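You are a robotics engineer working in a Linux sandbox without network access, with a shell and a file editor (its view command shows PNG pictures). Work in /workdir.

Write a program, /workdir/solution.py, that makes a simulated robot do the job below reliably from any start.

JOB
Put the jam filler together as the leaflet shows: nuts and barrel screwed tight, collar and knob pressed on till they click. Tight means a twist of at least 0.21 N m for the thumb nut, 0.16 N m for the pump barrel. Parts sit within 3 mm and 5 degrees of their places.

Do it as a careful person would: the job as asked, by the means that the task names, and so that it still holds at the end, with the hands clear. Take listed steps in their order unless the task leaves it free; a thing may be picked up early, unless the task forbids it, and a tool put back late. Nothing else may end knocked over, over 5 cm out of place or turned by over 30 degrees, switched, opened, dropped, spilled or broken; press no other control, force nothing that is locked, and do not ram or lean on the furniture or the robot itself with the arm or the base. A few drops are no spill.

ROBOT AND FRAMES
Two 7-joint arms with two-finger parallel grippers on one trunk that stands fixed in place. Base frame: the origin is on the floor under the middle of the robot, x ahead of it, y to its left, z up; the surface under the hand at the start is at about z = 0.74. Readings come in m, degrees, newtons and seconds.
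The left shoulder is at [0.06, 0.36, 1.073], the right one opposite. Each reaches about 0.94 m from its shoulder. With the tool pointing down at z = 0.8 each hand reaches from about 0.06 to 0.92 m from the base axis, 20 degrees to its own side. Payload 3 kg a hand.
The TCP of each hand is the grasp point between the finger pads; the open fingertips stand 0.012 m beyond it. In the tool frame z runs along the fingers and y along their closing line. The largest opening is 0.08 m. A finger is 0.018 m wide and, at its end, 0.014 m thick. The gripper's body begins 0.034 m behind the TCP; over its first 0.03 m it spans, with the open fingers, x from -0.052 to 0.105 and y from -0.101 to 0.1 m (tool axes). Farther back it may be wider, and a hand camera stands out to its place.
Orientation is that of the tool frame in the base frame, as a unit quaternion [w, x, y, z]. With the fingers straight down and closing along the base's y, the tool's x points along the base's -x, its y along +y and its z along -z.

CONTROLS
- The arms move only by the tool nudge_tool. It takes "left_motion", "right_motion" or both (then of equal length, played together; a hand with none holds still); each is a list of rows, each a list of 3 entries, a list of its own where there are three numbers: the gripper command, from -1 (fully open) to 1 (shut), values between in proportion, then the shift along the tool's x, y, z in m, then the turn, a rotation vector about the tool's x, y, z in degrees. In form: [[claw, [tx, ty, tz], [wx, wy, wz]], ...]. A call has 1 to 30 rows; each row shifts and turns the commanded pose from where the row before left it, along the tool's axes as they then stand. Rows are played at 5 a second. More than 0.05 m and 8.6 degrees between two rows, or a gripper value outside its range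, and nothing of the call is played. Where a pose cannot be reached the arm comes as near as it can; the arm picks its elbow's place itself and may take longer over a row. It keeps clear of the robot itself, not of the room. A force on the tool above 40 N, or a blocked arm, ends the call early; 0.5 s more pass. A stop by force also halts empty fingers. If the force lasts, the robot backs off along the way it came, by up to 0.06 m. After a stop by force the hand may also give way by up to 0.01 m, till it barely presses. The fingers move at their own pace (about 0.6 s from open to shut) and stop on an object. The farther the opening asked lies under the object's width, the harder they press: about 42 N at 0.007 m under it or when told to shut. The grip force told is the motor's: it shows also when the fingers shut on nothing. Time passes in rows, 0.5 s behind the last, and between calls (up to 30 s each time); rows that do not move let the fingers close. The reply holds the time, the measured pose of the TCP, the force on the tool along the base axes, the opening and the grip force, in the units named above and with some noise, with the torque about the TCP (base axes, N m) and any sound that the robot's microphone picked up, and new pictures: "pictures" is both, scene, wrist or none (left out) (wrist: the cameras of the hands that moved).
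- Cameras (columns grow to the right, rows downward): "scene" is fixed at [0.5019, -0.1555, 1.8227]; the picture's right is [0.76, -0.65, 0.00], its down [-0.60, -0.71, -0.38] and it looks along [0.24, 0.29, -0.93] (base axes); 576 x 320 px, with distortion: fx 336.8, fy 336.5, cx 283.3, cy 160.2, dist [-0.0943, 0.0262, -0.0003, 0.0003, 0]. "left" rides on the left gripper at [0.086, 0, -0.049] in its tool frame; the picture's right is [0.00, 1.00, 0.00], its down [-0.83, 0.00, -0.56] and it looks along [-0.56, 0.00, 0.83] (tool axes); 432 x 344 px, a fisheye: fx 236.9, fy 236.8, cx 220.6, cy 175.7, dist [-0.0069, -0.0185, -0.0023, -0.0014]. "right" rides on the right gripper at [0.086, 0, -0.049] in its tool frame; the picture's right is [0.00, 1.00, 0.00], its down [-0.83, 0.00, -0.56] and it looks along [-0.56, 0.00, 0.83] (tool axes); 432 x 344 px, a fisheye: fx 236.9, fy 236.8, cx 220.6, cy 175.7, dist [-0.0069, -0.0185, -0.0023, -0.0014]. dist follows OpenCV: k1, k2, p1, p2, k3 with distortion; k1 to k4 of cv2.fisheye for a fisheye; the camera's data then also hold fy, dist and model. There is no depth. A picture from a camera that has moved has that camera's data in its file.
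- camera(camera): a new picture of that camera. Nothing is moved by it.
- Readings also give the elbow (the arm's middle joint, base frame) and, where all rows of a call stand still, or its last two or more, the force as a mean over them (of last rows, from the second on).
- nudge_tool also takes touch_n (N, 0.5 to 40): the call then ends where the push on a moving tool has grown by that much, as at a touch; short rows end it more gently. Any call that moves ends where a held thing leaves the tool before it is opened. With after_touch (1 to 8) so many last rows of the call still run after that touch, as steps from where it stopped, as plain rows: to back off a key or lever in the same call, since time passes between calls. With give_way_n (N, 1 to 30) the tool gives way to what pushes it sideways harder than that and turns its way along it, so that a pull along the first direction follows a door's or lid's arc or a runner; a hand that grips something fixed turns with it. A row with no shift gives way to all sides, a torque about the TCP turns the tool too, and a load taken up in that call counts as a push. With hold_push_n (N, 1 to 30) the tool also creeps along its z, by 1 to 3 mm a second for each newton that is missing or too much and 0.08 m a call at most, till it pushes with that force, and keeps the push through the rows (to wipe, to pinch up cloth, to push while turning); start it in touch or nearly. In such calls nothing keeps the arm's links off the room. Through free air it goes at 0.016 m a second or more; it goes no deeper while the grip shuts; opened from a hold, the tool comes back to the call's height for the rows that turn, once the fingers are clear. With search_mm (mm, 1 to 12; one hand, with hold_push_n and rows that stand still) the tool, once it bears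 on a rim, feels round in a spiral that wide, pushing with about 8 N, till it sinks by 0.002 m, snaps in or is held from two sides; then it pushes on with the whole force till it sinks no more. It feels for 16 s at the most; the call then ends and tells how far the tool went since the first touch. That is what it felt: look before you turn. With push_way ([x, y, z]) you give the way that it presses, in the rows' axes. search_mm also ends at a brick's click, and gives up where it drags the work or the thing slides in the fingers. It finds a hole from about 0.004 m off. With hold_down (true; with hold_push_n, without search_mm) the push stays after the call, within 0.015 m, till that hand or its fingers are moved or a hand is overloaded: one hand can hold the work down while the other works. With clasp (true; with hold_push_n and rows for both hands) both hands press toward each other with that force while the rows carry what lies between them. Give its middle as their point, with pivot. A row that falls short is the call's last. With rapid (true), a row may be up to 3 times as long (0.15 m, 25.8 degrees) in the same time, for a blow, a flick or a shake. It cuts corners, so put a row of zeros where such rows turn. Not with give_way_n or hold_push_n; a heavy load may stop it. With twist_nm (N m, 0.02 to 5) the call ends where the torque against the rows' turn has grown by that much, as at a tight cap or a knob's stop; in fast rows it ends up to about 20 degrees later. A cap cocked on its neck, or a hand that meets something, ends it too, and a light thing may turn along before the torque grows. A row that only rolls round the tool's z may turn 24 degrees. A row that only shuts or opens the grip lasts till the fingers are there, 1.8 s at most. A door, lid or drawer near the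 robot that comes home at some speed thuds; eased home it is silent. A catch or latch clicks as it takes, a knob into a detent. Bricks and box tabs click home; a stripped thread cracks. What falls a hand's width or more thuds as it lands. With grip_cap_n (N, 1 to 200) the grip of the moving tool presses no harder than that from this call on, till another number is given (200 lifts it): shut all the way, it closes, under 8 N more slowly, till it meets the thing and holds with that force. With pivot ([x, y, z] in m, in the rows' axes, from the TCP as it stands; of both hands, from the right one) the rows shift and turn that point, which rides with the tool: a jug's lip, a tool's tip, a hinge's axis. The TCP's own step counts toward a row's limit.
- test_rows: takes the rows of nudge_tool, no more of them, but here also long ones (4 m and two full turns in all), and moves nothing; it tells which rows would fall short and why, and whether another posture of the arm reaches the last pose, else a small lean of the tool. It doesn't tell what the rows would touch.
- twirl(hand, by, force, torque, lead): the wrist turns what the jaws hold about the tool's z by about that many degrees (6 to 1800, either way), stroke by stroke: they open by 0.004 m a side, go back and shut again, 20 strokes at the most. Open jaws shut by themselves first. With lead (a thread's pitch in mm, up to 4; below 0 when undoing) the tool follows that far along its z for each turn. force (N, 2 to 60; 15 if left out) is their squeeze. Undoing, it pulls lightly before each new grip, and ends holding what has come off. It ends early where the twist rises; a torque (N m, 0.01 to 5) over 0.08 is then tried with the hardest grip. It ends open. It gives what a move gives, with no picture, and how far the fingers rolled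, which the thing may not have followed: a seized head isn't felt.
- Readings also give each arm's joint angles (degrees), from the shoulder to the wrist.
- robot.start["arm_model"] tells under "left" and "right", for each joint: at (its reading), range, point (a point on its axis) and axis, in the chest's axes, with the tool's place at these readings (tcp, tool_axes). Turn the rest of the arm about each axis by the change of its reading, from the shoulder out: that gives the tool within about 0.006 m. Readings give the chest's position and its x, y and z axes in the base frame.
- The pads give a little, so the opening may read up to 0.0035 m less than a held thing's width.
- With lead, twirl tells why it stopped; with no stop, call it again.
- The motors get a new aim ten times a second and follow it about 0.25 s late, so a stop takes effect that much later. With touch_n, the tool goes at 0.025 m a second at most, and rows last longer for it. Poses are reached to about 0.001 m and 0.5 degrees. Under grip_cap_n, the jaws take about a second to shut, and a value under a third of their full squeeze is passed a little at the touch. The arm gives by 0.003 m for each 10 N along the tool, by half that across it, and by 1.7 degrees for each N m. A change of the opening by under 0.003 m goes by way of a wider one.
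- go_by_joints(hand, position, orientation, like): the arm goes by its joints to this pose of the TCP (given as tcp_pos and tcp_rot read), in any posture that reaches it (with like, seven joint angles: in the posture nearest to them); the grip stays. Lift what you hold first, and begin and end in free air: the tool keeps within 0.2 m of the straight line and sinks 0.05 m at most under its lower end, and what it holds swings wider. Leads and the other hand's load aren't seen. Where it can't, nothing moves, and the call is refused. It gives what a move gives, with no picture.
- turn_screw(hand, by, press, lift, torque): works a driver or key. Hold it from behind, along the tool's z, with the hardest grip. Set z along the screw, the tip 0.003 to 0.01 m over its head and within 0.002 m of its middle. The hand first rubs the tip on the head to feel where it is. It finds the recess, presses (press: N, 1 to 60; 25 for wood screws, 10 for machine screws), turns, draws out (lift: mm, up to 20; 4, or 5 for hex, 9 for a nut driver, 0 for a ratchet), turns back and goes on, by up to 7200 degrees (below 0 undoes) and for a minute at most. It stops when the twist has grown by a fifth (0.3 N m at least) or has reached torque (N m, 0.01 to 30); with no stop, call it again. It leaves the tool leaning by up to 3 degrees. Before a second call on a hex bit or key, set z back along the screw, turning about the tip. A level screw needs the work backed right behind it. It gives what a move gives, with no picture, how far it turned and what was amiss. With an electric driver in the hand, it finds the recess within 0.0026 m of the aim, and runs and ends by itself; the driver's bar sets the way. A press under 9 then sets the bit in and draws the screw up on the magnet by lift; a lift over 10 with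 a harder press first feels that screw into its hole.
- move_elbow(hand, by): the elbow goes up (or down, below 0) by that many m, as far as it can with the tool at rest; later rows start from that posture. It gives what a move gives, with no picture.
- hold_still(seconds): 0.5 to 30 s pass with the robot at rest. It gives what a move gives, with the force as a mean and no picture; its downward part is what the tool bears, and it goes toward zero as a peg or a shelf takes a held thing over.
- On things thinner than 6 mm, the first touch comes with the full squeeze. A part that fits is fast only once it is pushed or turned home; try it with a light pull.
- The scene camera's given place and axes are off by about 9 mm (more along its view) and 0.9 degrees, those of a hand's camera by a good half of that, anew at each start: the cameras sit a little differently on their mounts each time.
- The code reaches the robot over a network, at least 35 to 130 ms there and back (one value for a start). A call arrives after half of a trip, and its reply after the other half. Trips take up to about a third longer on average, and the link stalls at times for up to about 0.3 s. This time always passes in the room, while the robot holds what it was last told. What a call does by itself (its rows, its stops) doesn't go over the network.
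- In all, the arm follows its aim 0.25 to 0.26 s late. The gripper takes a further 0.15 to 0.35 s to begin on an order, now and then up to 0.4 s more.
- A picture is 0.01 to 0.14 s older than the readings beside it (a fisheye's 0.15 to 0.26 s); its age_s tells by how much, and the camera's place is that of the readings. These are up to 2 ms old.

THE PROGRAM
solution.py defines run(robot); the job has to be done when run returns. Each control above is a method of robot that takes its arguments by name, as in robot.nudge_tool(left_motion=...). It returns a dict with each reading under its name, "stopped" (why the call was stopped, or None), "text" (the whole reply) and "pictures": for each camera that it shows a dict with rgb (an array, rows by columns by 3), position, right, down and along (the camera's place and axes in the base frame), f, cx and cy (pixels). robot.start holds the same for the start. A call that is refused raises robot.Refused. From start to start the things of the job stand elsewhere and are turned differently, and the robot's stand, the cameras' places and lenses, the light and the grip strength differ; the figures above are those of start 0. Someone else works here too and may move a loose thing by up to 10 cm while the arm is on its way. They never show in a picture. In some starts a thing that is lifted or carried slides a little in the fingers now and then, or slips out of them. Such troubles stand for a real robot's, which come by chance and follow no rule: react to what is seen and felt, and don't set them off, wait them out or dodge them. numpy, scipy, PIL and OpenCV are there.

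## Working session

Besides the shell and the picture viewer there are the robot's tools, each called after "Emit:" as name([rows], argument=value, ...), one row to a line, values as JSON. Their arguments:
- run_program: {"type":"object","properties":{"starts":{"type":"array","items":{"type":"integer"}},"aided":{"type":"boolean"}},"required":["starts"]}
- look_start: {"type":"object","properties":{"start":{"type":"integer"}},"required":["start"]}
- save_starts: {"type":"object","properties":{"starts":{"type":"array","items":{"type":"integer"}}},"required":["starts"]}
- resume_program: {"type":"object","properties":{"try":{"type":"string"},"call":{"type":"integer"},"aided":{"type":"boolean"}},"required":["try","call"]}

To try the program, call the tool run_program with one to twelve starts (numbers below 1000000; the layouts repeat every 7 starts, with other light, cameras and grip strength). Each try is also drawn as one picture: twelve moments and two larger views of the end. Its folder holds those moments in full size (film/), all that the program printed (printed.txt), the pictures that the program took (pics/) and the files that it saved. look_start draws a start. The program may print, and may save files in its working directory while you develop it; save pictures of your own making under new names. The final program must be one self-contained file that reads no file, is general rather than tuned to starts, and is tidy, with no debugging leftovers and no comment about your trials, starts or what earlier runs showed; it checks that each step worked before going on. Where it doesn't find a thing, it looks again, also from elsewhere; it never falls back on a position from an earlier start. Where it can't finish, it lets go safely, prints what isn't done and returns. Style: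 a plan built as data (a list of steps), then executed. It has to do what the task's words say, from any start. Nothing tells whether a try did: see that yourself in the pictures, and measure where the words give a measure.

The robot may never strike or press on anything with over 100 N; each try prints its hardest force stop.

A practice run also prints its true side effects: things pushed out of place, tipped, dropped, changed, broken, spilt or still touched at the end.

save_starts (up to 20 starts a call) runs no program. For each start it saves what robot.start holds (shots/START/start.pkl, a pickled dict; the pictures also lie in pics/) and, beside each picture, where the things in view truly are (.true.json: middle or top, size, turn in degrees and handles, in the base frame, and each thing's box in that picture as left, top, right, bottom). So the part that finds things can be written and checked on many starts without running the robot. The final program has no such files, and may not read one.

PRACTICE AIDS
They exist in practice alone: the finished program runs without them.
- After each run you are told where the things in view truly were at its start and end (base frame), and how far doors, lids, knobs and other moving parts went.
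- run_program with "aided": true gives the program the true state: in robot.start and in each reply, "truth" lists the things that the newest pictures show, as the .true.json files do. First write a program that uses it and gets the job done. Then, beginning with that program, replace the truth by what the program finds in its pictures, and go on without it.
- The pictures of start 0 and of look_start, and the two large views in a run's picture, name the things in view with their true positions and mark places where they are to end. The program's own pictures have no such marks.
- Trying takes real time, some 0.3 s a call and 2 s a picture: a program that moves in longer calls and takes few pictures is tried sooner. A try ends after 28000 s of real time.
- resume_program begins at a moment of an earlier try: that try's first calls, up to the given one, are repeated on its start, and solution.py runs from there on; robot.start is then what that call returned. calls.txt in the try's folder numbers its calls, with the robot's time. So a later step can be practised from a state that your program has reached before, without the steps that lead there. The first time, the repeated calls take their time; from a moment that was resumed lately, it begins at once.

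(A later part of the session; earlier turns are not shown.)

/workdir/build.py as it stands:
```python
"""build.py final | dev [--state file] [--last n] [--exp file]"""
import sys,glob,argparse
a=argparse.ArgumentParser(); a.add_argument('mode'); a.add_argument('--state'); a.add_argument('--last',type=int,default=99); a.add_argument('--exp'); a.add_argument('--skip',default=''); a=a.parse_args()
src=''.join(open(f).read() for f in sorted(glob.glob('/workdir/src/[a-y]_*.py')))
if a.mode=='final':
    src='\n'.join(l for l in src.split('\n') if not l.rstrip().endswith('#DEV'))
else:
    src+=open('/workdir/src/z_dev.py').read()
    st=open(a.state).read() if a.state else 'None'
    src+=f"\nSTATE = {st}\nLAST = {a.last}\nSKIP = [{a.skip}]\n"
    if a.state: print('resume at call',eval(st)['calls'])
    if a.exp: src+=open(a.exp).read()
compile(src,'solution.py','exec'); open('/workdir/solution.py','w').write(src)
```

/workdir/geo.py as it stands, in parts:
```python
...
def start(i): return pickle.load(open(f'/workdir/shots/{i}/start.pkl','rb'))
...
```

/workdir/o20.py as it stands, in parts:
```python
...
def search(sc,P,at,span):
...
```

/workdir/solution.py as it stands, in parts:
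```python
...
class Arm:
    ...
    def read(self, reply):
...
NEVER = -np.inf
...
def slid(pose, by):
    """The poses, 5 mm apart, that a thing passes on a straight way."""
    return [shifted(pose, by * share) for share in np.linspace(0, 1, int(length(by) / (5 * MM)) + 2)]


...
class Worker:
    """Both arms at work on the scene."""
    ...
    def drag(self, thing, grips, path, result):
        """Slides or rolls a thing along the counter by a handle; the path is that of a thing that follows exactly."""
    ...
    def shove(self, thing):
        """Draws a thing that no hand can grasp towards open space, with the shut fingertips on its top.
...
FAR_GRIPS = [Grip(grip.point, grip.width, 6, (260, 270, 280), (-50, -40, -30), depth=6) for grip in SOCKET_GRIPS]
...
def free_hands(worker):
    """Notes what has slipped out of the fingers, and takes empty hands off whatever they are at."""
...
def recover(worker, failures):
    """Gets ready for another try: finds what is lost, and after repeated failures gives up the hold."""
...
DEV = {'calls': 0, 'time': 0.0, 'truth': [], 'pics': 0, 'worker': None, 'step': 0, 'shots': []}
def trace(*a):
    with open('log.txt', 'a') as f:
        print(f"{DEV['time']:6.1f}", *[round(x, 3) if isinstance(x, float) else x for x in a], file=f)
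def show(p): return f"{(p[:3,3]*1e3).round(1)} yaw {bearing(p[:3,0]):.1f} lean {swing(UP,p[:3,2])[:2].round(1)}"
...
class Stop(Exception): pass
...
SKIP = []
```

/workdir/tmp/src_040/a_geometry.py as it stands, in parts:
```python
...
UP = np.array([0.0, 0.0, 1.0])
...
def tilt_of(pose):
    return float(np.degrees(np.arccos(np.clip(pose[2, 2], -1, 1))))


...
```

View /workdir/runs/041_start161/film.png

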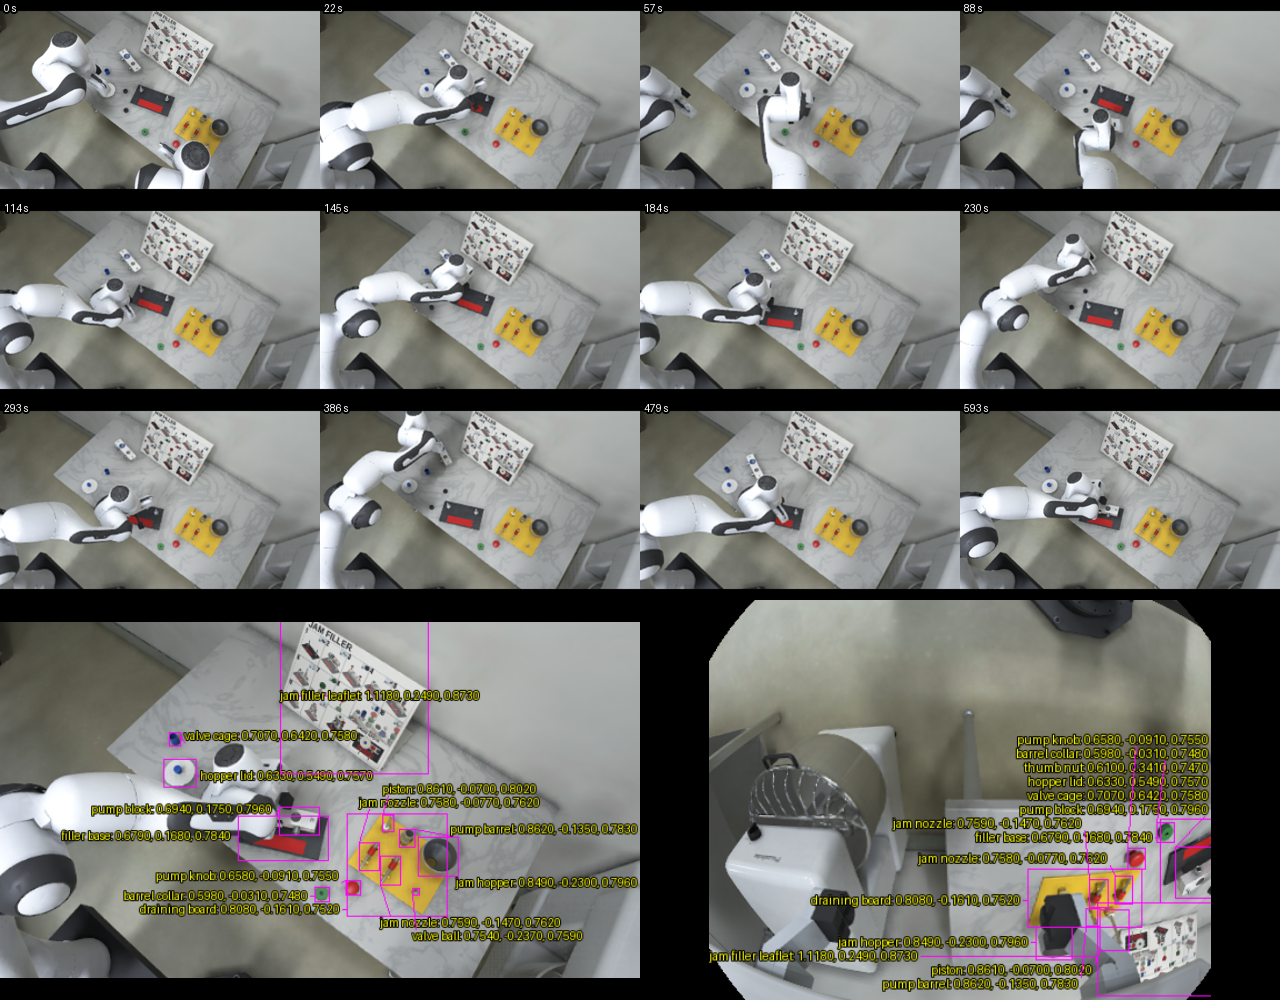

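```bash
cd /workdir && sed -n '/===== 3/,$p' runs/041_start161/log.txt | cut -c1-215 | grep -v "confirm \(left\|right\|lid\|cage\|collar\|knob\|board\|base\)" | head -110
```

```text
 348.7 ===== 3 block onto the studs
 349.8 MARK 3  call 47
 349.8 shove block left 0.75 -175 0.01 [-0.05  0.    0.  ] 40
 356.8 #48 r 30  [ 396.3 -440.4 1042.9] y6.9 t1.1 F -0.4 -0.9 -0.6 M 0.03 -0.05 0.0 w 79.5 0.0 J -33 -37 18 156 14 60 -32
 357.8 #49 r 2  [ 388.3 -459.4 1042.6] y0.2 t0.2 F 0.3 -0.6 -0.6 M -0.01 0.01 -0.02 w 79.5 0.0 J -36 -37 18 156 13 60 -28
 365.4 #50 l 30  [936.3 470.3 816.3] y-167.3 t40.1 F -0.5 -0.1 0.9 M -0.02 -0.01 0.01 w 0.0 31.6 J -15 75 13 51 -36 17 -153
 366.5    confirm block q 0.98 pic 14 [972.8 539.3 740. ] yaw -104.8 lean [0. 0.] d [-2.3  1.7  0. ] err [ 0.1 -0.4 -0.1] tyaw -104.0 ttilt 0
 367.6 #53 l 2  [935.1 474.6 802.3] y-168.6 t40.1 F -0.3 0.5 0.6 M -0.02 0.02 0.0 w 0.0 30.7 J -16 77 13 49 -36 16 -155
 370.8 #54 l 18 {'touch_n': 3} [934.1 474.2 787.3] y-168.0 t40.0 F 1.2 0.3 0.3 M -0.03 -0.03 0.02 w 0.0 30.6 J -15 80 13 47 -36 16 -154 stopped in row 13 (left hand): the force on the tool changed by as much as was 
 373.6 #55 l 11 {'hold_push_n': 12, 'push_way': [-0.64, 0.0, 0.77]} [887.2 473.5 787.3] y-168.1 t40.6 F 4.7 0.5 11.2 M -0.01 -0.1 -0.01 w 0.0 30.5 J -14 67 4 70 -41 3 -142
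 374.3 #56 l 1  [887.2 473.5 787.3] y-168.1 t40.6 F 4.8 -0.1 11.8 M -0.03 -0.11 -0.02 w 0.0 31.1 J -14 67 4 70 -41 3 -142
 375.7 #57 l 4  [884.6 473.2 818.3] y-168.2 t39.9 F -0.1 -0.1 -1.1 M 0.03 -0.01 0.02 w 0.0 31.0 J -15 62 6 74 -41 5 -143
 376.7 #58 l 2  [886.5 474.5 826.7] y-168.0 t40.6 F -0.4 0.5 -0.3 M -0.04 -0.01 -0.03 w 0.0 31.6 J -15 61 6 74 -41 5 -142
 383.6 #59 l 30  [837.  526.8 915. ] y11.9 t0.1 F -0.7 0.6 0.6 M -0.01 -0.01 0.05 w 0.0 30.9 J -8 61 -8 46 8 73 -3
 384.4 #60 l 1  [837.3 526.6 914.9] y11.9 t0.1 F -0.4 0.9 -0.2 M 0.01 -0.01 0.03 w 0.0 31.7 J -8 61 -8 46 8 73 -3
 389.0 #63 l 14  [846.6 591.5 905.7] y-68.1 t14.9 F 1.2 0.3 0.3 M -0.02 0.0 0.01 w 0.0 31.1 J -18 54 3 64 -1 47 -85
 394.7 #66 l 20  [851.7 468.9 901. ] y72.4 t15.3 F 0.4 -0.7 -0.7 M -0.03 0.01 0.0 w 0.0 30.8 J 8 52 -22 73 21 44 54
 395.8 LOST block 15 [0.9141 0.5416 0.74  ] [([0.933, 0.533, 0.756], -116.0, 0)]
 408.2 #69 l 12  [840.9 515.6 914.6] y11.3 t0.3 F -0.3 0.2 0.5 M 0.0 -0.03 0.0 w 0.0 30.5 J -6 62 -11 45 10 74 -3
 412.7 #72 l 14  [872.8 575.1 907.4] y-69.2 t15.0 F 0.6 -0.5 0.5 M 0.02 0.0 0.04 w 0.0 30.4 J -16 61 2 52 0 52 -84
 418.5 #75 l 20  [875.5 471.8 901.1] y71.1 t15.2 F 0.0 -0.4 -0.3 M 0.02 -0.01 0.03 w 0.0 31.1 J 6 58 -23 62 23 49 54
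 419.5 CLOSE block 18 [0.9332 0.5325 0.7558] 0.947
 419.5    LOCATED block q 0.95 pic 15 [941.1 528.6 739.8] yaw -116.7 lean [0. 0.] d  err [ 0.1 -0.3 -0.3] tyaw -116.0 ttilt 0
 419.5 choose block left 0 42.381 -37 20
 419.5 aside cage [0.7733 0.5258 0.74  ] [0.708 0.64  0.74 ]
 419.5 choose cage left 0 49.805 6 0
 427.7 #78 l 12  [772.7 524.6 818.2] y19.7 t0.2 F 1.2 -0.2 0.5 M 0.01 0.08 -0.04 w 45.2 0.0 J -2 52 -15 79 15 51 -1
 431.9 #81 l 12 {'touch_n': 4} [775.5 526.6 771.8] y19.7 t0.2 F -0.5 0.2 0.4 M 0.0 -0.01 0.0 w 45.2 0.0 J -3 58 -14 76 15 48 -1
 433.9 #84 l 1  [772.5 525.6 772.7] y13.4 t0.3 F 0.0 -0.4 0.5 M -0.01 0.01 -0.03 w 45.2 0.0 J -4 56 -12 78 14 47 -7
 434.6 #85 l 1  [773.4 524.2 771.6] y13.6 t0.4 F -0.2 -0.9 0.4 M 0.0 0.02 0.01 w 45.2 0.0 J -4 57 -12 77 14 48 -7
 435.4 #86 l 1  [774.1 525.  771.6] y13.6 t0.4 F 0.2 -0.5 -0.1 M -0.01 -0.03 0.02 w 45.2 0.1 J -4 57 -12 77 14 48 -7
 436.6 #87 l 1  [774.1 525.  771.5] y13.6 t0.4 F 0.0 0.3 -0.6 M 0.02 0.01 0.0 w 27.1 40.4 J -4 57 -12 77 14 48 -7
 439.4 #88 l 11  [708.  638.6 823.4] y29.9 t0.5 F 0.4 0.4 -1.0 M -0.01 -0.01 -0.01 w 27.2 39.7 J -9 47 -17 88 17 48 -3
 441.8 #91 l 3  [709.1 639.9 792.7] y29.9 t0.2 F -0.3 -0.6 0.2 M 0.01 -0.02 0.03 w 27.2 40.1 J -10 50 -16 87 18 45 -3
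 442.8    held cage q 0.87 pic 24 [709.  639.6 761.1] yaw 44.9 lean [ 0.1 -0. ] d [ 0.  -0.3 -0.1] err [0.  0.5 0.3] tyaw -89.0 ttilt 0
 446.6 #94 l 13 {'touch_n': 2} [707.9 641.9 771.9] y29.9 t0.2 F 1.0 -0.4 0.0 M -0.03 0.02 0.02 w 27.2 40.2 J -11 53 -16 86 18 44 -3 stopped in row 13 (left hand): the force on the tool changed by as much as was aske
 447.7 #95 l 1  [707.9 641.9 771.9] y29.9 t0.2 F -0.4 0.2 -1.0 M 0.03 0.0 0.0 w 39.1 0.1 J -11 53 -16 86 18 44 -3
 449.1 #96 l 4  [708.5 642.6 811.1] y29.9 t0.2 F -0.5 1.0 -0.5 M 0.03 -0.01 -0.02 w 39.1 0.1 J -10 48 -16 87 17 47 -3
 452.9 #97 l 16  [884.  504.1 808.8] y-26.7 t20.2 F -0.3 0.6 0.9 M 0.02 0.02 -0.01 w 36.5 0.2 J -13 69 3 52 14 44 -48
 453.8 #98 l 1  [885.2 507.2 801.2] y-26.6 t19.9 F -0.3 -0.2 0.1 M 0.01 0.0 0.0 w 36.5 0.1 J -13 71 3 50 14 45 -48
 454.9    confirm block q 0.88 pic 25 [942.  528.5 739.8] yaw -117.0 lean [0. 0.] d [ 0.9 -0.1  0. ] err [ 1.  -0.4 -0.3] tyaw -116.0 ttilt 0
 457.8 #101 l 11 {'touch_n': 4} [885.3 507.4 757.3] y-27.3 t19.9 F 0.2 -0.4 0.7 M -0.01 -0.04 -0.02 w 36.5 0.0 J -13 78 4 42 13 45 -49
 458.9    confirm block q 0.82 pic 26 [943.2 528.9 739.8] yaw -115.3 lean [0. 0.] d [1.2 0.5 0. ] err [ 2.1 -0.2 -0.3] tyaw -116.0 ttilt 0
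 459.9 #104 l 1  [885.8 506.6 758.3] y-26.6 t19.9 F -0.6 -0.9 0.4 M -0.02 -0.02 0.03 w 36.5 0.0 J -13 78 3 42 13 45 -48
 461.1 #105 l 1  [885.8 506.6 758.3] y-26.7 t20.0 F 1.0 0.3 -0.5 M 0.06 -0.24 0.07 w 19.2 39.9 J -13 78 3 42 13 45 -48
 467.0 #106 l 23 {'touch_n': 30} [774.1 486.2 759.7] y-26.5 t19.7 F 0.2 0.2 -1.0 M -0.08 0.2 0.03 w 19.2 39.9 J -17 52 7 93 20 22 -57
 468.9 #107 l 1  [774.1 485.7 760.1] y-26.7 t19.9 F -0.4 -0.4 0.3 M 0.0 -0.05 0.03 w 43.4 0.0 J -16 52 7 93 20 21 -57
 470.3 #108 l 4  [774.8 484.6 799.4] y-26.7 t19.9 F 0.2 -0.1 0.5 M -0.01 0.05 0.0 w 43.4 0.1 J -16 47 7 95 19 23 -56
 473.5 #109 l 13  [774.1 504.  905.4] y11.4 t0.4 F 0.0 1.1 -0.5 M -0.03 -0.02 -0.02 w 43.4 0.0 J -2 43 -12 80 10 58 -6
 474.6    found block q 0.96 pic 27 [830.9 507.8 740. ] yaw -116.6 lean [0. 0.] d [2.  0.7 0.2] err [-0.1 -0.2 -0.1] tyaw -116.0 ttilt 0
 478.4 #112 l 12  [653.7 175.1 901.6] y-17.4 t0.4 F 1.1 0.8 0.6 M 0.04 0.0 0.01 w 43.4 0.0 J 21 25 -4 111 2 44 -1
 479.4 choose block left 0 41.824 -127 0
 484.0 #115 l 17  [828.5 505.8 806.6] y-116.8 t0.1 F -0.2 0.1 0.8 M -0.02 0.02 -0.01 w 70.2 0.0 J -16 65 10 55 -10 61 -124
 485.1    confirm block q 0.95 pic 29 [830.7 507.8 740. ] yaw -116.7 lean [0. 0.] d [-0.2 -0.   0. ] err [-0.4 -0.2 -0.1] tyaw -116.0 ttilt 0
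 488.2 #118 l 12 {'touch_n': 4} [832.5 508.4 761.7] y-116.8 t0.1 F -0.1 -0.3 0.3 M -0.04 -0.01 0.0 w 70.2 0.1 J -15 72 9 48 -10 60 -124
 489.2    confirm block q 0.92 pic 30 [830.8 507.8 740. ] yaw -116.6 lean [0. 0.] d [ 0.2 -0.   0. ] err [-0.2 -0.2 -0.1] tyaw -116.0 ttilt 0
 490.2 #121 l 1  [830.4 508.4 761.6] y-116.8 t0.1 F 1.0 0.4 -0.9 M 0.02 0.02 0.01 w 70.2 0.2 J -16 72 9 50 -10 59 -124
 490.9 #122 l 1  [831.3 507.5 761.7] y-116.8 t0.1 F 0.0 0.7 0.3 M 0.03 -0.03 0.0 w 70.2 0.1 J -16 72 9 49 -10 60 -124
 493.4 #123 l 1  [831.1 507.6 761.6] y-116.8 t0.1 F 0.2 0.6 0.1 M -0.01 -0.01 0.03 w 47.9 40.2 J -16 72 9 50 -10 59 -124
 496.0 #124 l 20  [817.1 396.6 789.5] y-98.0 t0.1 F 0.8 -1.0 -0.1 M 0.1 -0.04 0.01 w 0.0 30.1 J -8 60 8 68 -8 53 -97 stopped in row 10 (left hand): the held thing left the tool; the commanded pose is now the measure
 496.0 SETBACK the left hand did not arrive (stopped in row 10 (left hand): the held thing left the tool; the commanded pose is now the measured one)
 496.0 ===== 3 block onto the studs
 497.1 MARK 3  call 125
 498.2 DROPPED block [0.8079 0.4001 0.7838]
 500.1 #127 l 1  [816.6 398.8 788.3] y-98.0 t0.0 F -0.3 0.5 -0.1 M -0.01 -0.02 0.0 w 12.1 0.0 J -8 60 8 68 -8 53 -97
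 501.5 #128 l 4  [816.4 397.7 829.1] y-98.0 t0.2 F -0.5 -0.6 -0.6 M -0.05 0.01 -0.03 w 12.1 0.1 J -8 55 8 70 -8 56 -97
 506.5 #130 l 16  [744.8 396.3 913.5] y3.1 t0.1 F 0.7 0.1 0.0 M 0.0 0.0 -0.02 w 12.1 0.1 J 5 34 -10 94 7 52 -4
 511.1 #133 l 14  [747.  462.2 907.5] y-77.1 t15.1 F 0.4 0.9 -0.5 M 0.01 0.0 0.01 w 12.1 0.1 J -14 30 6 106 -2 29 -85
 516.8 #136 l 20  [733.4 340.2 898.7] y63.4 t15.0 F 0.4 -0.1 0.0 M 0.01 0.02 0.01 w 12.1 0.1 J 25 31 -24 110 21 28 52
 517.9 LOST block 31 [0.8079 0.4001 0.74  ] [([0.817, 0.48, 0.756], -111.0, 0)]
 531.6 #139 l 11  [764.8 470.8 916.8] y8.7 t0.2 F 0.3 0.4 -0.3 M -0.01 0.0 -0.03 w 12.1 0.2 J 2 39 -14 85 10 57 -6
 536.2 #142 l 14  [759.7 524.5 908.1] y-71.0 t15.0 F -0.9 -0.3 0.2 M 0.02 0.01 0.01 w 12.1 0.0 J -14 34 0 99 2 32 -86
 541.9 #145 l 20  [759.  420.6 899.6] y69.0 t15.1 F -0.4 0.7 -0.2 M 0.01 -0.01 -0.01 w 12.1 0.1 J 21 36 -28 103 26 32 48
 543.0 CLOSE block 34 [0.818  0.479  0.7557] 0.958
 543.0    LOCATED block q 0.96 pic 31 [826.  475.9 739.9] yaw -111.7 lean [ 0. -0.] d  err [ 0.7 -0.8 -0.3] tyaw -111.0 ttilt 0
 550.9 #148 l 15  [651.9 175.8 904.7] y-17.2 t0.2 F -0.3 -0.2 -0.5 M 0.01 0.02 0.03 w 12.1 0.0 J 28 24 -11 111 6 45 -4
 552.0 choose block left 0 41.933 -120 0
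 556.5 #151 l 16  [827.2 475.9 806.7] y-112.0 t0.3 F 0.0 0.2 -0.3 M 0.01 -0.02 0.02 w 69.9 0.2 J -10 62 3 60 -3 58 -119
 557.6    confirm block q 0.95 pic 38 [825.8 475.8 739.9] yaw -111.7 lean [ 0. -0.] d [-0.2 -0.1  0. ] err [ 0.5 -0.9 -0.3] tyaw -111.0 ttilt 0
 560.7 #154 l 12 {'touch_n': 4} [827.4 476.  761.4] y-111.3 t0.1 F -0.4 0.0 0.4 M 0.03 -0.04 0.0 w 69.9 0.2 J -10 68 3 56 -3 56 -119
 561.8    confirm block q 0.87 pic 39 [825.9 476.1 739.9] yaw -111.8 lean [ 0. -0.] d [0.1 0.3 0. ] err [ 0.6 -0.5 -0.3] tyaw -111.0 ttilt 0
 562.7 #157 l 1  [825.  476.3 760.9] y-111.3 t0.1 F 0.1 0.6 -1.0 M 0.0 0.0 -0.02 w 69.9 0.1 J -10 67 3 58 -3 55 -119
 563.5 #158 l 1  [825.8 475.4 761.3] y-112.0 t0.2 F 0.3 0.2 1.2 M 0.0 -0.01 0.01 w 69.9 0.0 J -10 67 3 57 -4 55 -119
 564.2 #159 l 1  [826.2 476.9 762.5] y-111.9 t0.1 F 0.6 0.3 0.0 M 0.02 -0.04 -0.02 w 69.9 0.1 J -11 67 3 57 -4 56 -119
 566.1 #160 l 1  [826.1 476.9 762.4] y-111.9 t0.2 F -1.1 0.1 1.6 M -0.21 -0.04 -0.09 w 48.1 40.6 J -11 67 3 57 -4 56 -119
 570.4 #161 l 18  [794.6 217.  784.3] y-67.0 t0.4 F 0.2 1.2 -3.6 M -0.05 -0.01 0.03 w 48.1 39.5 J 14 58 -4 71 4 51 -58
 573.0 #162 l 10  [702.5 177.7 901.3] y-66.5 t0.1 F 0.1 -0.8 -3.4 M 0.04 0.01 -0.03 w 48.1 40.1 J 20 32 -5 99 4 49 -53
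 575.3 #165 l 3  [702.2 180.  873.2] y-66.3 t0.4 F 0.4 0.2 -3.2 M -0.03 -0.01 0.01 w 48.1 39.8 J 20 34 -5 100 4 46 -53
 576.4    held block q 0.98 pic 41 [700.  185.5 851.3] yaw -66.4 lean [24.1 10.2] d [-2.8  6.6  0.5] err [ 0.4  0.4 -1.6] tyaw -66.0 ttilt 0
 578.5 #168 l 4  [700.  182.4 865.5] y-66.9 t25.8 F -1.5 1.8 -0.4 M 0.41 0.12 -0.03 w 47.8 39.6 J 0 32 15 111 31 26 -82
 579.5 #169 l 2  [700.1 183.1 853.8] y-66.8 t26.3 F -2.0 4.2 -0.5 M 0.43 0.19 0.01 w 47.8 39.5 J -1 34 16 111 32 25 -84
 580.3 #170 l 1  [700.  183.  853.7] y-66.8 t26.4 F -3.3 8.2 -2.5 M 0.42 0.15 -0.1 w 47.8 39.5 J -1 34 16 111 32 25 -84
 581.1 #171 l 1  [700.4 183.2 853.6] y-66.5 t26.3 F -4.4 8.3 -4.0 M 0.28 0.15 0.07 w 47.8 40.0 J -1 34 16 111 32 25 -84
 582.5 #172 l 30 {'touch_n': 4} [701.2 182.3 851.2] y-66.4 t25.8 F -0.2 -0.3 -4.6 M -0.03 0.0 -0.01 w 47.8 40.0 J 0 34 15 111 32 25 -83 stopped in row 4 (left hand): the force on the tool changed by as much as was a
 582.5 felt True [-0.6574  0.6907 49.164 ]
 588.9 #173 l 5 {'hold_push_n': 8, 'push_way': [0.44, 0.01, 0.9], 'search_mm': 3} [701.6 180.1 802.5] y-66.1 t20.2 F -0.5 0.6 -3.6 M 0.02 0.01 -0.02 w 47.8 39.5 J 5 40 10 107 26 24 -77 the left tool went since the f
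 588.9 searched [-0.6827  0.1591  0.1887]
 590.4 #174 l 1  [701.6 180.  802.5] y-66.1 t20.2 F -0.4 -0.5 -0.2 M 0.04 0.01 0.0 w 59.9 0.1 J 5 40 10 107 26 24 -77
 591.7 #175 l 4  [701.3 179.8 842.3] y-66.1 t20.1 F 0.1 0.0 -0.3 M 0.0 0.02 0.01 w 59.9 0.2 J 6 35 9 109 25 27 -75
 592.8    sound block q 0.93 pic 42 [702.9 178.3 779.9] yaw -66.6 lean [-0.1 -0.2] d [0.1 0.1 0.4] err [ 0.5 -0.2 -0.2] tyaw -66.0 ttilt 0
 592.8    TRUE pump block [0.694, 0.175, 0.796] -66.0 0 [0.78, 0.812] 
 592.8 short [np.float64(0.4479481701956667)]
```

```bash
cd /workdir && cat > exp/far.py <<'E'

import os
_prepare = prepare
def prepare(w, done):
    DEV['seed'] = int(re.search(r'start(\d+)', os.getcwd()).group(1))
    DEV['limit'] = 700
    SKIP.extend([1] if DEV['seed'] != 4 else [2])
    _prepare(w, done)
_begin = begin
def begin(w, number, title):
    _begin(w, number, title)
    if number == 3 and not DEV.get('set'):
        DEV['set'] = True
        b = w.scene['block']
        if DEV['seed'] == 4:
            _ease = Worker.ease
            for name, least in (('cage', 25), ('right nut', 0), ('knob', 35), ('collar', 10)):
                Worker.ease = staticmethod(lambda arm, tool, *a, **k: NEVER if 180 - tilt_of(tool) < least else _ease(arm, tool, *a, **k))
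                try: w.shove(w.scene[name])
                except Setback as e: trace('EXP', e); print(e); free_hands(w)
            raise Stop()
        by = np.array({5: (0.035, 0.04, 0), 12: (0.03, 0.07, 0), 6: (0.09, 0.05, 0)}[DEV['seed']])
        path = slid(b.pose, by)
        try: w.drag(b, FAR_GRIPS[::-1], path, path[-1])
        except Setback as e: trace('EXP', e); print('set-up:', e); recover(w, 1)
        trace('SET UP', show(b.pose))
_ready = ready_block
def ready_block(w):
    _ready(w); raise Stop()
_run2 = run
def run(robot):
    _run2(robot); raise RuntimeError('experiment only')
E
grep -n "^SIDES" src/a_geometry.py; python3 build.py dev --last 3 --exp exp/far.py && python3 -c "import ast;ast.parse(open('solution.py').read())" && echo ok
```

```text
193:SIDES = (-1, 1)
ok
```

Emit:
run_program(starts=[5,12,6,4], aided=true)

```text
start 5: the program crashed; ended at 246 s after 161 calls; force stops 0; side effects: none; picture: runs/042_start5/film.png
truly, at the start (base frame, m): filler base middle [0.832, 0.165, 0.784], turned -93.0 degrees; pump block middle [0.916, 0.458, 0.756], turned -89.0 degrees; jam nozzle middle [0.824, -0.04, 0.762], turned -112.0 degrees; jam nozzle middle [0.798, -0.104, 0.762], turned -112.0 degrees; valve cage middle [0.647, 0.508, 0.758], turned -123.0 degrees; valve ball middle [0.757, -0.185, 0.759], turned -112.0 degrees; jam hopper middle [0.847, -0.216, 0.796], turned -112.0 degrees; hopper lid middle [0.663, 0.402, 0.757], turned -98.0 degrees; piston middle [0.921, -0.074, 0.802], turned -112.0 degrees; thumb nut middle [0.691, 0.272, 0.747], turned -70.0 degrees; thumb nut middle [0.804, 0.485, 0.747], turned -97.0 degrees; pump barrel middle [0.897, -0.134, 0.783], turned -112.0 degrees; barrel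 collar middle [0.648, 0.027, 0.748], turned -77.0 degrees; pump knob middle [0.625, -0.101, 0.755], turned -114.0 degrees; draining board middle [0.836, -0.136, 0.752], turned -112.0 degrees
truly, at the end (base frame, m): filler base middle [0.677, 0.165, 0.784], turned -64.0 degrees; pump block middle [0.83, 0.446, 0.756], turned -89.0 degrees; jam nozzle middle [0.824, -0.04, 0.762], turned -112.0 degrees; jam nozzle middle [0.798, -0.104, 0.762], turned -112.0 degrees; valve cage middle [0.647, 0.508, 0.758], turned -123.0 degrees; valve ball middle [0.757, -0.185, 0.759], turned -112.0 degrees; jam hopper middle [0.847, -0.216, 0.796], turned -112.0 degrees; hopper lid middle [0.663, 0.402, 0.757], turned -98.0 degrees; piston middle [0.921, -0.074, 0.802], turned -112.0 degrees; thumb nut middle [0.751, 0.342, 0.747], turned -67.0 degrees; thumb nut middle [0.752, 0.53, 0.747], turned -96.0 degrees; pump barrel middle [0.897, -0.134, 0.783], turned -112.0 degrees; barrel collar middle [0.679, -0.031, 0.748], turned -78.0 degrees; pump knob middle [0.625, -0.101, 0.755], turned -114.0 degrees; jam filler leaflet middle [1.111, 0.318, 0.873], turned -88.0 degrees
set-up: the fingers met something on their way to the block
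block onto the studs: the left nut is not where it was
stop
step 3 time 246.1 pics 36 real 414
Traceback (most recent call last):
  File "solution.py", line 2543, in run
    _run2(robot); raise RuntimeError('experiment only')
                  ^^^^^^^^^^^^^^^^^^^^^^^^^^^^^^^^^^^^^
RuntimeError: experiment only

start 12: the program crashed; ended at 264 s after 172 calls; force stops 0; side effects: none; picture: runs/042_start12/film.png
truly, at the start (base frame, m): filler base middle [0.832, 0.165, 0.784], turned -93.0 degrees; pump block middle [0.916, 0.458, 0.756], turned -89.0 degrees; jam nozzle middle [0.824, -0.04, 0.762], turned -112.0 degrees; jam nozzle middle [0.798, -0.104, 0.762], turned -112.0 degrees; valve cage middle [0.647, 0.508, 0.758], turned -123.0 degrees; valve ball middle [0.757, -0.185, 0.759], turned -112.0 degrees; jam hopper middle [0.847, -0.216, 0.796], turned -112.0 degrees; hopper lid middle [0.663, 0.402, 0.757], turned -98.0 degrees; piston middle [0.921, -0.074, 0.802], turned -112.0 degrees; thumb nut middle [0.691, 0.272, 0.747], turned -70.0 degrees; thumb nut middle [0.804, 0.485, 0.747], turned -97.0 degrees; pump barrel middle [0.897, -0.134, 0.783], turned -112.0 degrees; barrel collar middle [0.648, 0.027, 0.748], turned -77.0 degrees; pump knob middle [0.625, -0.101, 0.755], turned -114.0 degrees; draining board middle [0.836, -0.136, 0.752], turned -112.0 degrees
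truly, at the end (base frame, m): filler base middle [0.682, 0.169, 0.784], turned -67.0 degrees; pump block middle [0.819, 0.511, 0.756], turned -80.0 degrees; jam nozzle middle [0.824, -0.04, 0.762], turned -112.0 degrees; jam nozzle middle [0.798, -0.104, 0.762], turned -112.0 degrees; valve cage middle [0.647, 0.508, 0.758], turned -123.0 degrees; valve ball middle [0.757, -0.185, 0.759], turned -112.0 degrees; jam hopper middle [0.847, -0.216, 0.796], turned -112.0 degrees; hopper lid middle [0.663, 0.402, 0.757], turned -98.0 degrees; piston middle [0.921, -0.074, 0.802], turned -112.0 degrees; thumb nut middle [0.749, 0.342, 0.747], turned -67.0 degrees; thumb nut middle [0.73, 0.499, 0.747], turned -88.0 degrees; pump barrel middle [0.897, -0.134, 0.783], turned -112.0 degrees; barrel collar middle [0.68, -0.03, 0.748], turned -77.0 degrees; pump knob middle [0.625, -0.101, 0.755], turned -114.0 degrees; jam filler leaflet middle [1.111, 0.318, 0.873], turned -88.0 degrees
stop
step 3 time 263.9 pics 38 real 452
Traceback (most recent call last):
  File "solution.py", line 2543, in run
    _run2(robot); raise RuntimeError('experiment only')
                  ^^^^^^^^^^^^^^^^^^^^^^^^^^^^^^^^^^^^^
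RuntimeError: experiment only

start 6: the program crashed; ended at 148 s after 99 calls; force stops 0; side effects: none; picture: runs/042_start6/film.png
truly, at the start (base frame, m): filler base middle [0.761, 0.171, 0.784], turned -66.0 degrees; pump block middle [0.861, 0.43, 0.756], turned -91.0 degrees; jam nozzle middle [0.841, -0.059, 0.762], turned -117.0 degrees; jam nozzle middle [0.809, -0.122, 0.762], turned -117.0 degrees; valve cage middle [0.772, 0.516, 0.758], turned -57.0 degrees; valve ball middle [0.762, -0.199, 0.759], turned -117.0 degrees; jam hopper middle [0.85, -0.237, 0.796], turned -117.0 degrees; hopper lid middle [0.664, 0.432, 0.757], turned -59.0 degrees; piston middle [0.935, -0.101, 0.802], turned -117.0 degrees; thumb nut middle [0.783, 0.364, 0.747], turned -122.0 degrees; thumb nut middle [0.781, 0.441, 0.747], turned -85.0 degrees; pump barrel middle [0.906, -0.159, 0.783], turned -117.0 degrees; barrel collar middle [0.609, 0.0, 0.748], turned -83.0 degrees; pump knob middle [0.622, -0.141, 0.755], turned -71.0 degrees; draining board middle [0.845, -0.157, 0.752], turned -117.0 degrees
truly, at the end (base frame, m): filler base middle [0.673, 0.174, 0.784], turned -74.0 degrees; pump block middle [0.831, 0.426, 0.756], turned -91.0 degrees; jam nozzle middle [0.841, -0.059, 0.762], turned -117.0 degrees; jam nozzle middle [0.809, -0.122, 0.762], turned -117.0 degrees; valve cage middle [0.772, 0.516, 0.758], turned -57.0 degrees; valve ball middle [0.762, -0.199, 0.759], turned -117.0 degrees; jam hopper middle [0.85, -0.237, 0.796], turned -117.0 degrees; hopper lid middle [0.664, 0.432, 0.757], turned -59.0 degrees; piston middle [0.935, -0.101, 0.802], turned -117.0 degrees; thumb nut middle [0.779, 0.279, 0.747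], turned -144.0 degrees; thumb nut middle [0.781, 0.441, 0.747], turned -85.0 degrees; pump barrel middle [0.906, -0.159, 0.783], turned -117.0 degrees; barrel collar middle [0.609, 0.0, 0.748], turned -83.0 degrees; pump knob middle [0.622, -0.141, 0.755], turned -71.0 degrees; jam filler leaflet middle [1.068, 0.411, 0.873], turned -85.0 degrees
set-up: the fingers met something on their way to the block
stop
step 3 time 148.2 pics 22 real 249
Traceback (most recent call last):
  File "solution.py", line 2543, in run
    _run2(robot); raise RuntimeError('experiment only')
                  ^^^^^^^^^^^^^^^^^^^^^^^^^^^^^^^^^^^^^
RuntimeError: experiment only

start 4: the program crashed; ended at 458 s after 233 calls; force stops 0; side effects: none; picture: runs/042_start4/film.png
truly, at the start (base frame, m): filler base middle [0.77, 0.162, 0.784], turned -68.0 degrees; pump block middle [0.844, 0.432, 0.756], turned -96.0 degrees; jam nozzle middle [0.78, -0.081, 0.762], turned -87.0 degrees; jam nozzle middle [0.783, -0.151, 0.762], turned -87.0 degrees; valve cage middle [0.766, 0.481, 0.758], turned -81.0 degrees; valve ball middle [0.78, -0.241, 0.759], turned -87.0 degrees; jam hopper middle [0.875, -0.232, 0.796], turned -87.0 degrees; hopper lid middle [0.672, 0.455, 0.757], turned -98.0 degrees; piston middle [0.882, -0.071, 0.802], turned -87.0 degrees; thumb nut middle [0.752, 0.335, 0.747], turned -84.0 degrees; thumb nut middle [0.642, 0.338, 0.747], turned -87.0 degrees; pump barrel middle [0.885, -0.136, 0.783], turned -87.0 degrees; barrel collar middle [0.658, -0.038, 0.748], turned -110.0 degrees; pump knob middle [0.648, -0.114, 0.755], turned -119.0 degrees; draining board middle [0.832, -0.164, 0.752], turned -87.0 degrees
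truly, at the end (base frame, m): filler base middle [0.77, 0.162, 0.784], turned -68.0 degrees; pump block middle [0.844, 0.432, 0.756], turned -96.0 degrees; jam nozzle middle [0.78, -0.081, 0.762], turned -87.0 degrees; jam nozzle middle [0.783, -0.151, 0.762], turned -87.0 degrees; valve cage middle [0.755, 0.527, 0.758], turned -81.0 degrees; valve ball middle [0.78, -0.241, 0.759], turned -87.0 degrees; jam hopper middle [0.875, -0.232, 0.796], turned -87.0 degrees; hopper lid middle [0.672, 0.455, 0.757], turned -98.0 degrees; piston middle [0.882, -0.071, 0.802], turned -87.0 degrees; thumb nut middle [0.752, 0.335, 0.747], turned -84.0 degrees; thumb nut middle [0.604, 0.338, 0.747], turned -87.0 degrees; pump barrel middle [0.885, -0.136, 0.783], turned -87.0 degrees; barrel collar middle [0.622, -0.057, 0.748], turned -109.0 degrees; pump knob middle [0.594, -0.18, 0.755], turned -108.0 degrees; jam filler leaflet middle [1.031, 0.37, 0.873], turned -94.0 degrees
the knob is not where it was
the collar is nowhere to be seen
stop
step 3 time 457.6 pics 63 real 681
Traceback (most recent call last):
  File "solution.py", line 2543, in run
    _run2(robot); raise RuntimeError('experiment only')
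                  ^^^^^^^^^^^^^^^^^^^^^^^^^^^^^^^^^^^^^
RuntimeError: experiment only
```

```bash
cd /workdir && for s in 5 6; do echo == $s; sed -n '/===== 3/,/EXP/p' runs/042_start$s/log.txt | cut -c1-200; done; echo == 12; sed -n '/===== 3/,$p' runs/042_start12/log.txt | cut -c1-180 | grep -E "block|touch_n|w 19|SET" | head -40; echo == 4;  sed -n '/shove knob/,$p' runs/042_start4/log.txt | cut -c1-200 | grep -E "shove|touch_n|hold_push|LOST|CLOSE|EXP|confirm (knob|collar)" | head -30
```

```text
== 5
 159.9 ===== 3 block onto the studs
 161.0 MARK 3  call 112
 161.0 choose block left 0 38.705 -173 30
 167.2 #113 l 27  [885.  413.3 804.7] y-169.4 t29.9 F 0.0 -1.1 0.5 M 0.0 0.02 0.03 w 31.5 0.0 J -19 64 20 70 -46 22 -144
 168.2    confirm block q 0.98 pic 25 [925.6 458.8 740. ] yaw -88.9 lean [0. 0.] d [-0.1 -0.1  0. ] err [ 0.6  0.6 -0.1] tyaw -89.0 ttilt 0
 170.6 #116 l 11 {'touch_n': 4} [884.1 412.7 778.4] y-168.8 t29.9 F 0.0 -0.3 0.2 M -0.01 -0.01 0.02 w 31.5 0.1 J -18 67 18 68 -47 21 -143 stopped in row 9 (left hand): the force on the tool changed by
 170.6 EXP the fingers met something on their way to the block
 184.3 ===== 3 block onto the studs
 185.4 MARK 3  call 125
 187.6 #127 l 1  [803.8 486.4 799.6] y9.3 t0.0 F 0.4 0.5 0.5 M 0.02 0.02 -0.02 w 58.0 0.0 J -9 58 -1 70 1 53 -1
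 188.9 #128 l 4  [804.2 485.9 840.2] y9.3 t0.0 F 1.1 -1.0 -0.9 M 0.0 0.01 -0.01 w 58.0 0.1 J -9 53 -1 71 1 56 -1
 191.9 #130 l 6  [737.4 475.5 914.5] y9.3 t0.0 F 0.0 0.2 -0.6 M -0.04 0.02 -0.03 w 58.0 0.0 J -9 34 -1 94 1 52 -1
 196.3 #133 l 14  [739.2 538.  905. ] y-70.2 t15.3 F -0.6 -0.4 -0.5 M 0.02 -0.02 -0.01 w 58.0 0.1 J -27 32 13 104 -10 30 -79
 202.0 #136 l 20  [737.7 417.9 899.2] y69.5 t14.9 F -0.1 0.9 -0.1 M -0.03 -0.03 -0.02 w 58.0 0.1 J 10 30 -16 109 13 27 56
 203.0 LOST left nut 27 [0.8036 0.4852 0.74  ] [([0.751, 0.342, 0.747], -67.0, 0), ([0.752, 0.53, 0.747], -96.0, 0)]
 203.0    confirm block q 0.89 pic 29 [926. 458. 740.] yaw -88.7 lean [0. 0.] d [ 0.5 -0.8  0. ] err [ 0.  -0.2 -0.1] tyaw -89.0 ttilt 0
 203.0    confirm lid q 1.00 pic 28 [662.6 402.1 740. ] yaw 6.2 lean [0. 0.] d [-0.1  0.1  0. ] err [-0.4  0.1 -0.2] tyaw -98.0 ttilt 0
 203.0    confirm lid q 1.00 pic 29 [663.  401.6 740. ] yaw 6.3 lean [0. 0.] d [ 0.4 -0.6  0. ] err [-0.  -0.4 -0.2] tyaw -98.0 ttilt 0
 203.0    confirm cage q 0.83 pic 28 [647.1 507.4 740. ] yaw 56.2 lean [0. 0.] d [ 0.1 -0.7  0. ] err [ 0.1 -0.6  0.1] tyaw -123.0 ttilt 0
 203.0    confirm cage q 0.94 pic 29 [646.9 507.8 740. ] yaw 55.9 lean [0. 0.] d [-0.2  0.4  0. ] err [-0.1 -0.2  0.1] tyaw -123.0 ttilt 0
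 203.0    confirm right nut q 1.00 pic 27 [750.5 342.6 740. ] yaw -0.3 lean [0. 0.] d [1.  0.3 0. ] err [-0.5  0.6  0.3] tyaw -67.0 ttilt 0
 212.6 #139 l 12  [743.7 527.2 836.6] y14.1 t0.2 F 0.3 0.1 -0.3 M 0.01 -0.02 0.0 w 58.0 0.0 J -10 44 -5 89 4 47 -2
 217.0 #142 l 14  [728.  530.7 832.6] y-66.5 t15.2 F 0.3 0.0 0.1 M -0.01 0.01 0.02 w 58.0 0.0 J -25 38 10 106 -14 21 -71
 222.7 #145 l 20  [729.2 518.3 829.9] y73.9 t14.9 F 0.8 -0.6 -0.1 M -0.01 -0.01 0.02 w 58.0 0.0 J 4 40 -17 106 24 23 44
 223.7 CLOSE left nut 30 [0.7519 0.5298 0.7474] 0.972
 223.7    LOCATED left nut q 0.97 pic 27 [752.  529.6 739.4] yaw -88.9 lean [0. 0.] d  err [ 0.  -0.4 -0.2] tyaw -96.0 ttilt 0
 223.7 choose block left 0 35.931 -3 20
 228.9 #148 l 15  [886.9 414.3 805.4] y1.4 t19.8 F -0.9 0.1 0.1 M 0.01 0.04 0.03 w 35.9 0.0 J -2 64 -3 63 5 33 -6
 230.0    confirm block q 0.85 pic 33 [925.2 457.9 740. ] yaw -88.5 lean [0. 0.] d [-0.4 -0.9  0. ] err [-0.8 -0.4 -0.1] tyaw -89.0 ttilt 0
 233.1 #151 l 12 {'touch_n': 4} [886.  411.1 758. ] y1.4 t20.2 F -0.6 -0.5 0.4 M -0.03 -0.04 0.0 w 35.9 0.1 J -2 70 -3 60 5 30 -5
 234.1    confirm block q 0.83 pic 34 [926.  458.2 740. ] yaw -87.9 lean [0. 0.] d [0.6 0.3 0. ] err [-0.  -0.1 -0.1] tyaw -89.0 ttilt 0
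 235.0 #154 l 1  [886.7 412.  758.9] y1.4 t20.0 F -0.1 -0.1 0.0 M -0.01 0.01 -0.01 w 35.9 0.1 J -2 70 -3 59 5 31 -5
 236.1 #155 l 1  [886.6 412.  758.8] y1.4 t20.2 F 0.4 -0.3 0.0 M 0.04 0.12 0.1 w 19.4 38.7 J -2 70 -3 59 5 30 -5
 240.2 #156 l 18 {'touch_n': 30} [799.  400.5 758.6] y1.3 t20.2 F 1.8 -0.1 0.2 M 0.15 0.09 -0.1 w 19.3 39.4 J -1 54 -2 92 6 14 -6
 241.4 #157 l 1  [798.9 400.5 758.7] y1.2 t20.2 F 0.2 0.6 0.6 M -0.01 0.0 -0.02 w 43.2 0.1 J -1 54 -2 92 6 14 -6
 242.7 #158 l 4  [797.7 401.  797.8] y1.2 t20.2 F 0.9 -0.4 0.0 M 0.0 -0.01 -0.01 w 43.2 0.0 J -1 48 -2 95 6 16 -6
 245.1 #159 l 9  [782.4 443.  907. ] y6.7 t0.2 F 0.6 0.7 0.0 M -0.02 -0.03 -0.04 w 43.2 0.1 J -2 42 -5 81 4 57 -2
 246.1    found block q 0.95 pic 35 [838.3 446.3 740. ] yaw -89.0 lean [0. 0.] d [ 0.5 -2.4  0. ] err [-0.7  0.2 -0.1] tyaw -89.0 ttilt 0
== 6
  89.3 ===== 3 block onto the studs
  90.6 MARK 3  call 60
  90.6 choose block left 0 38.773 -173 30
  96.6 #61 l 27  [829.3 385.2 806.2] y-170.7 t30.1 F 0.0 0.0 0.9 M -0.02 0.01 -0.01 w 31.5 0.0 J -20 54 18 88 -56 15 -132
  97.7    confirm block q 0.97 pic 14 [869.8 430.  740. ] yaw -90.8 lean [0. 0.] d [-0.8  0.6  0. ] err [-0.2  0.1 -0.1] tyaw -91.0 ttilt 0
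 100.1 #64 l 12 {'touch_n': 4} [827.9 385.  778.6] y-170.7 t30.1 F -0.3 -0.2 -0.1 M 0.02 0.0 -0.04 w 31.5 0.0 J -18 58 16 86 -58 13 -130 stopped in row 9 (left hand): the force on the tool changed by 
 100.1 EXP the fingers met something on their way to the block
== 12
 161.8 ===== 3 block onto the studs
 163.0 choose block left 0 38.748 -173 30
 170.1    confirm block q 0.97 pic 25 [925.7 459.  740. ] yaw -89.0 lean [0. 0.] d [-0.9  0.4  0. ] err [ 0.8  0.8 -0.1] tyaw -89.0 ttilt 0
 174.0 #113 l 12 {'touch_n': 4} [882.5 412.7 762.5] y-169.3 t30.2 F -0.1 0.1 -0.3 M 0.04 0.02 -0.02 w 31.6 0.1 J -18 69 18 67 -48 20 -143
 175.1    confirm block q 0.97 pic 26 [925.9 458.7 740. ] yaw -89.0 lean [0. 0.] d [ 0.2 -0.3  0. ] err [ 1.   0.6 -0.1] tyaw -89.0 ttilt 0
 181.6 #119 l 16 {'touch_n': 30} [914.4 481.6 761. ] y-168.9 t30.1 F 0.1 -1.5 0.5 M 0.05 0.0 -0.04 w 19.3 21.9 J -21 81 25 46 -42 28 -159
 192.8    found block q 0.91 pic 27 [949.  535.1 740. ] yaw -78.9 lean [0. 0.] d [-7.6  6.5  0. ] err [ 0.2  0.4 -0.1] tyaw -79.0 ttilt 0
 192.8 SET UP [949.  535.1 740. ] yaw -78.9 lean [0. 0.]
 199.7 #129 l 12 {'touch_n': 4} [803.1 485.2 753.5] y7.8 t0.0 F 0.6 0.9 0.8 M -0.04 0.01 0.01 w 46.4 0.0 J -13 63 5 67 -6 50 1
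 212.7 #140 l 13 {'touch_n': 2} [729.9 500.3 755.1] y15.2 t0.3 F 0.8 0.6 0.4 M -0.01 -0.05 0.0 w 26.7 21.8 J -14 50 3 92 -4 38 6 stopped in row 13 (left hand): the force on the too
 215.2 choose block left 0 38.205 -177 30
 224.4    confirm block q 0.97 pic 32 [949.  535.3 740. ] yaw -78.9 lean [0. 0.] d [0.  0.2 0. ] err [ 0.2  0.6 -0.1] tyaw -79.0 ttilt 0
 227.5 #147 l 12 {'touch_n': 4} [917.7 483.7 761.2] y-168.7 t30.0 F 0.3 0.4 -0.5 M 0.03 -0.01 -0.02 w 31.9 0.0 J -20 83 26 43 -42 30 -160
 228.6    confirm block q 0.92 pic 33 [948.9 535.2 740. ] yaw -78.9 lean [0. 0.] d [-0.1 -0.1  0. ] err [ 0.1  0.5 -0.1] tyaw -79.0 ttilt 0
 230.7 #151 l 1  [916.1 483.2 760.4] y-169.2 t30.1 F -0.2 -0.4 0.4 M 0.0 -0.03 -0.02 w 19.2 22.1 J -21 82 26 45 -43 29 -160
 233.7 #152 l 12 {'touch_n': 30} [857.9 472.6 760.7] y-169.3 t30.2 F 1.0 1.0 1.6 M 0.13 -0.06 0.07 w 19.2 21.8 J -25 67 20 73 -52 17 -144
 244.8    found block q 0.95 pic 34 [891.  524.8 740. ] yaw -79.3 lean [0. 0.] d [-0.1  1.   0. ] err [ 0.2  0.1 -0.1] tyaw -79.0 ttilt 0
 244.8 choose block left 0 47.915 3 10
 248.6    confirm block q 0.84 pic 35 [891.3 525.  740. ] yaw -79.3 lean [0. 0.] d [0.2 0.3 0. ] err [ 0.4  0.3 -0.1] tyaw -79.0 ttilt 0
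 251.8 #162 l 12 {'touch_n': 4} [862.  472.8 759.9] y10.6 t9.9 F 0.1 0.4 0.1 M 0.0 0.02 0.0 w 36.3 0.0 J -9 71 2 54 -3 45 4
 252.8    confirm block q 0.84 pic 36 [892.7 524.9 740. ] yaw -79.5 lean [0. 0.] d [ 1.4 -0.1  0. ] err [ 1.8  0.3 -0.1] tyaw -79.0 ttilt 0
 255.1 #166 l 1  [860.9 473.4 758.4] y10.6 t10.3 F 1.2 -0.4 0.3 M -0.08 0.05 -0.06 w 19.3 22.0 J -9 70 2 56 -3 44 4
 258.3 #167 l 13 {'touch_n': 30} [797.  461.3 758.6] y10.5 t10.3 F 0.7 0.2 0.8 M 0.07 0.01 -0.09 w 19.3 22.7 J -10 56 3 84 -6 30 6
 263.9    found block q 0.92 pic 37 [827.7 512.9 740. ] yaw -79.9 lean [0. 0.] d [0.  0.7 0. ] err [-0.1  0.3 -0.1] tyaw -80.0 ttilt 0
== 4
 188.2 shove knob right 0 0 0.011 [-0.0433 -0.025   0.    ] 40
 199.3    confirm knob q 0.00 pic 28 [ 645.6 -112.2  740. ] yaw 52.7 lean [0. 0.] d [-0.2  0.   0. ] err [51.6 67.8  0.4] tyaw -108.0 ttilt 59
 199.3 EXP the knob is not where it was
 204.0 shove collar right 0 0 0.161 [-0.0433 -0.025   0.    ] 15
 209.2    confirm collar q 0.93 pic 29 [658.8 -38.4 740. ] yaw 55.9 lean [0. 0.] d [ 2.  -1.5  0. ] err [ 0.8 -0.4 -0. ] tyaw -110.0 ttilt 0
 214.5 #119 r 19 {'touch_n': 3} [662.5 -36.4 770.1] y27.7 t15.3 F 0.2 -0.3 -0.5 M 0.01 -0.02 0.02 w 0.0 25.1 J 3 49 24 102 -45 22 31 stopped in row 15 (right hand): the force on the tool changed by as
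 217.2 #120 r 11 {'hold_push_n': 12, 'push_way': [0.26, -0.0, 0.96]} [622.2 -59.  770. ] y27.8 t15.9 F 5.2 3.8 12.4 M -0.06 -0.02 -0.02 w 0.0 24.9 J 4 44 21 112 -49 15 35
 233.5 LOST collar 30 [ 0.6155 -0.0634  0.74  ] [([0.622, -0.057, 0.748], -109.0, 0)]
 251.1 LOST collar 33 [ 0.638 -0.08   0.74 ] [([0.622, -0.057, 0.748], -109.0, 0)]
 272.5 LOST collar 36 [0.638 0.14  0.74 ] [([0.622, -0.057, 0.748], -109.0, 0)]
 295.0 LOST collar 39 [ 0.828 -0.08   0.74 ] [([0.622, -0.057, 0.748], -109.0, 0)]
 314.4 LOST collar 42 [ 0.638 -0.3    0.74 ] [([0.622, -0.057, 0.748], -109.0, 0)]
 336.7 LOST collar 45 [0.828 0.14  0.74 ] [([0.622, -0.057, 0.748], -109.0, 0)]
 360.5 LOST collar 48 [ 0.828 -0.3    0.74 ] [([0.622, -0.057, 0.748], -109.0, 0)]
 383.0 LOST collar 51 [0.638 0.38  0.74 ] [([0.622, -0.057, 0.748], -109.0, 0)]
 411.8 LOST collar 54 [0.828 0.38  0.74 ] [([0.622, -0.057, 0.748], -109.0, 0)]
 430.5 LOST collar 57 [0.638 0.62  0.74 ] [([0.622, -0.057, 0.748], -109.0, 0)]
 448.6 LOST collar 60 [0.828 0.62  0.74 ] [([0.622, -0.057, 0.748], -109.0, 0)]
 448.6 EXP the collar is nowhere to be seen
```

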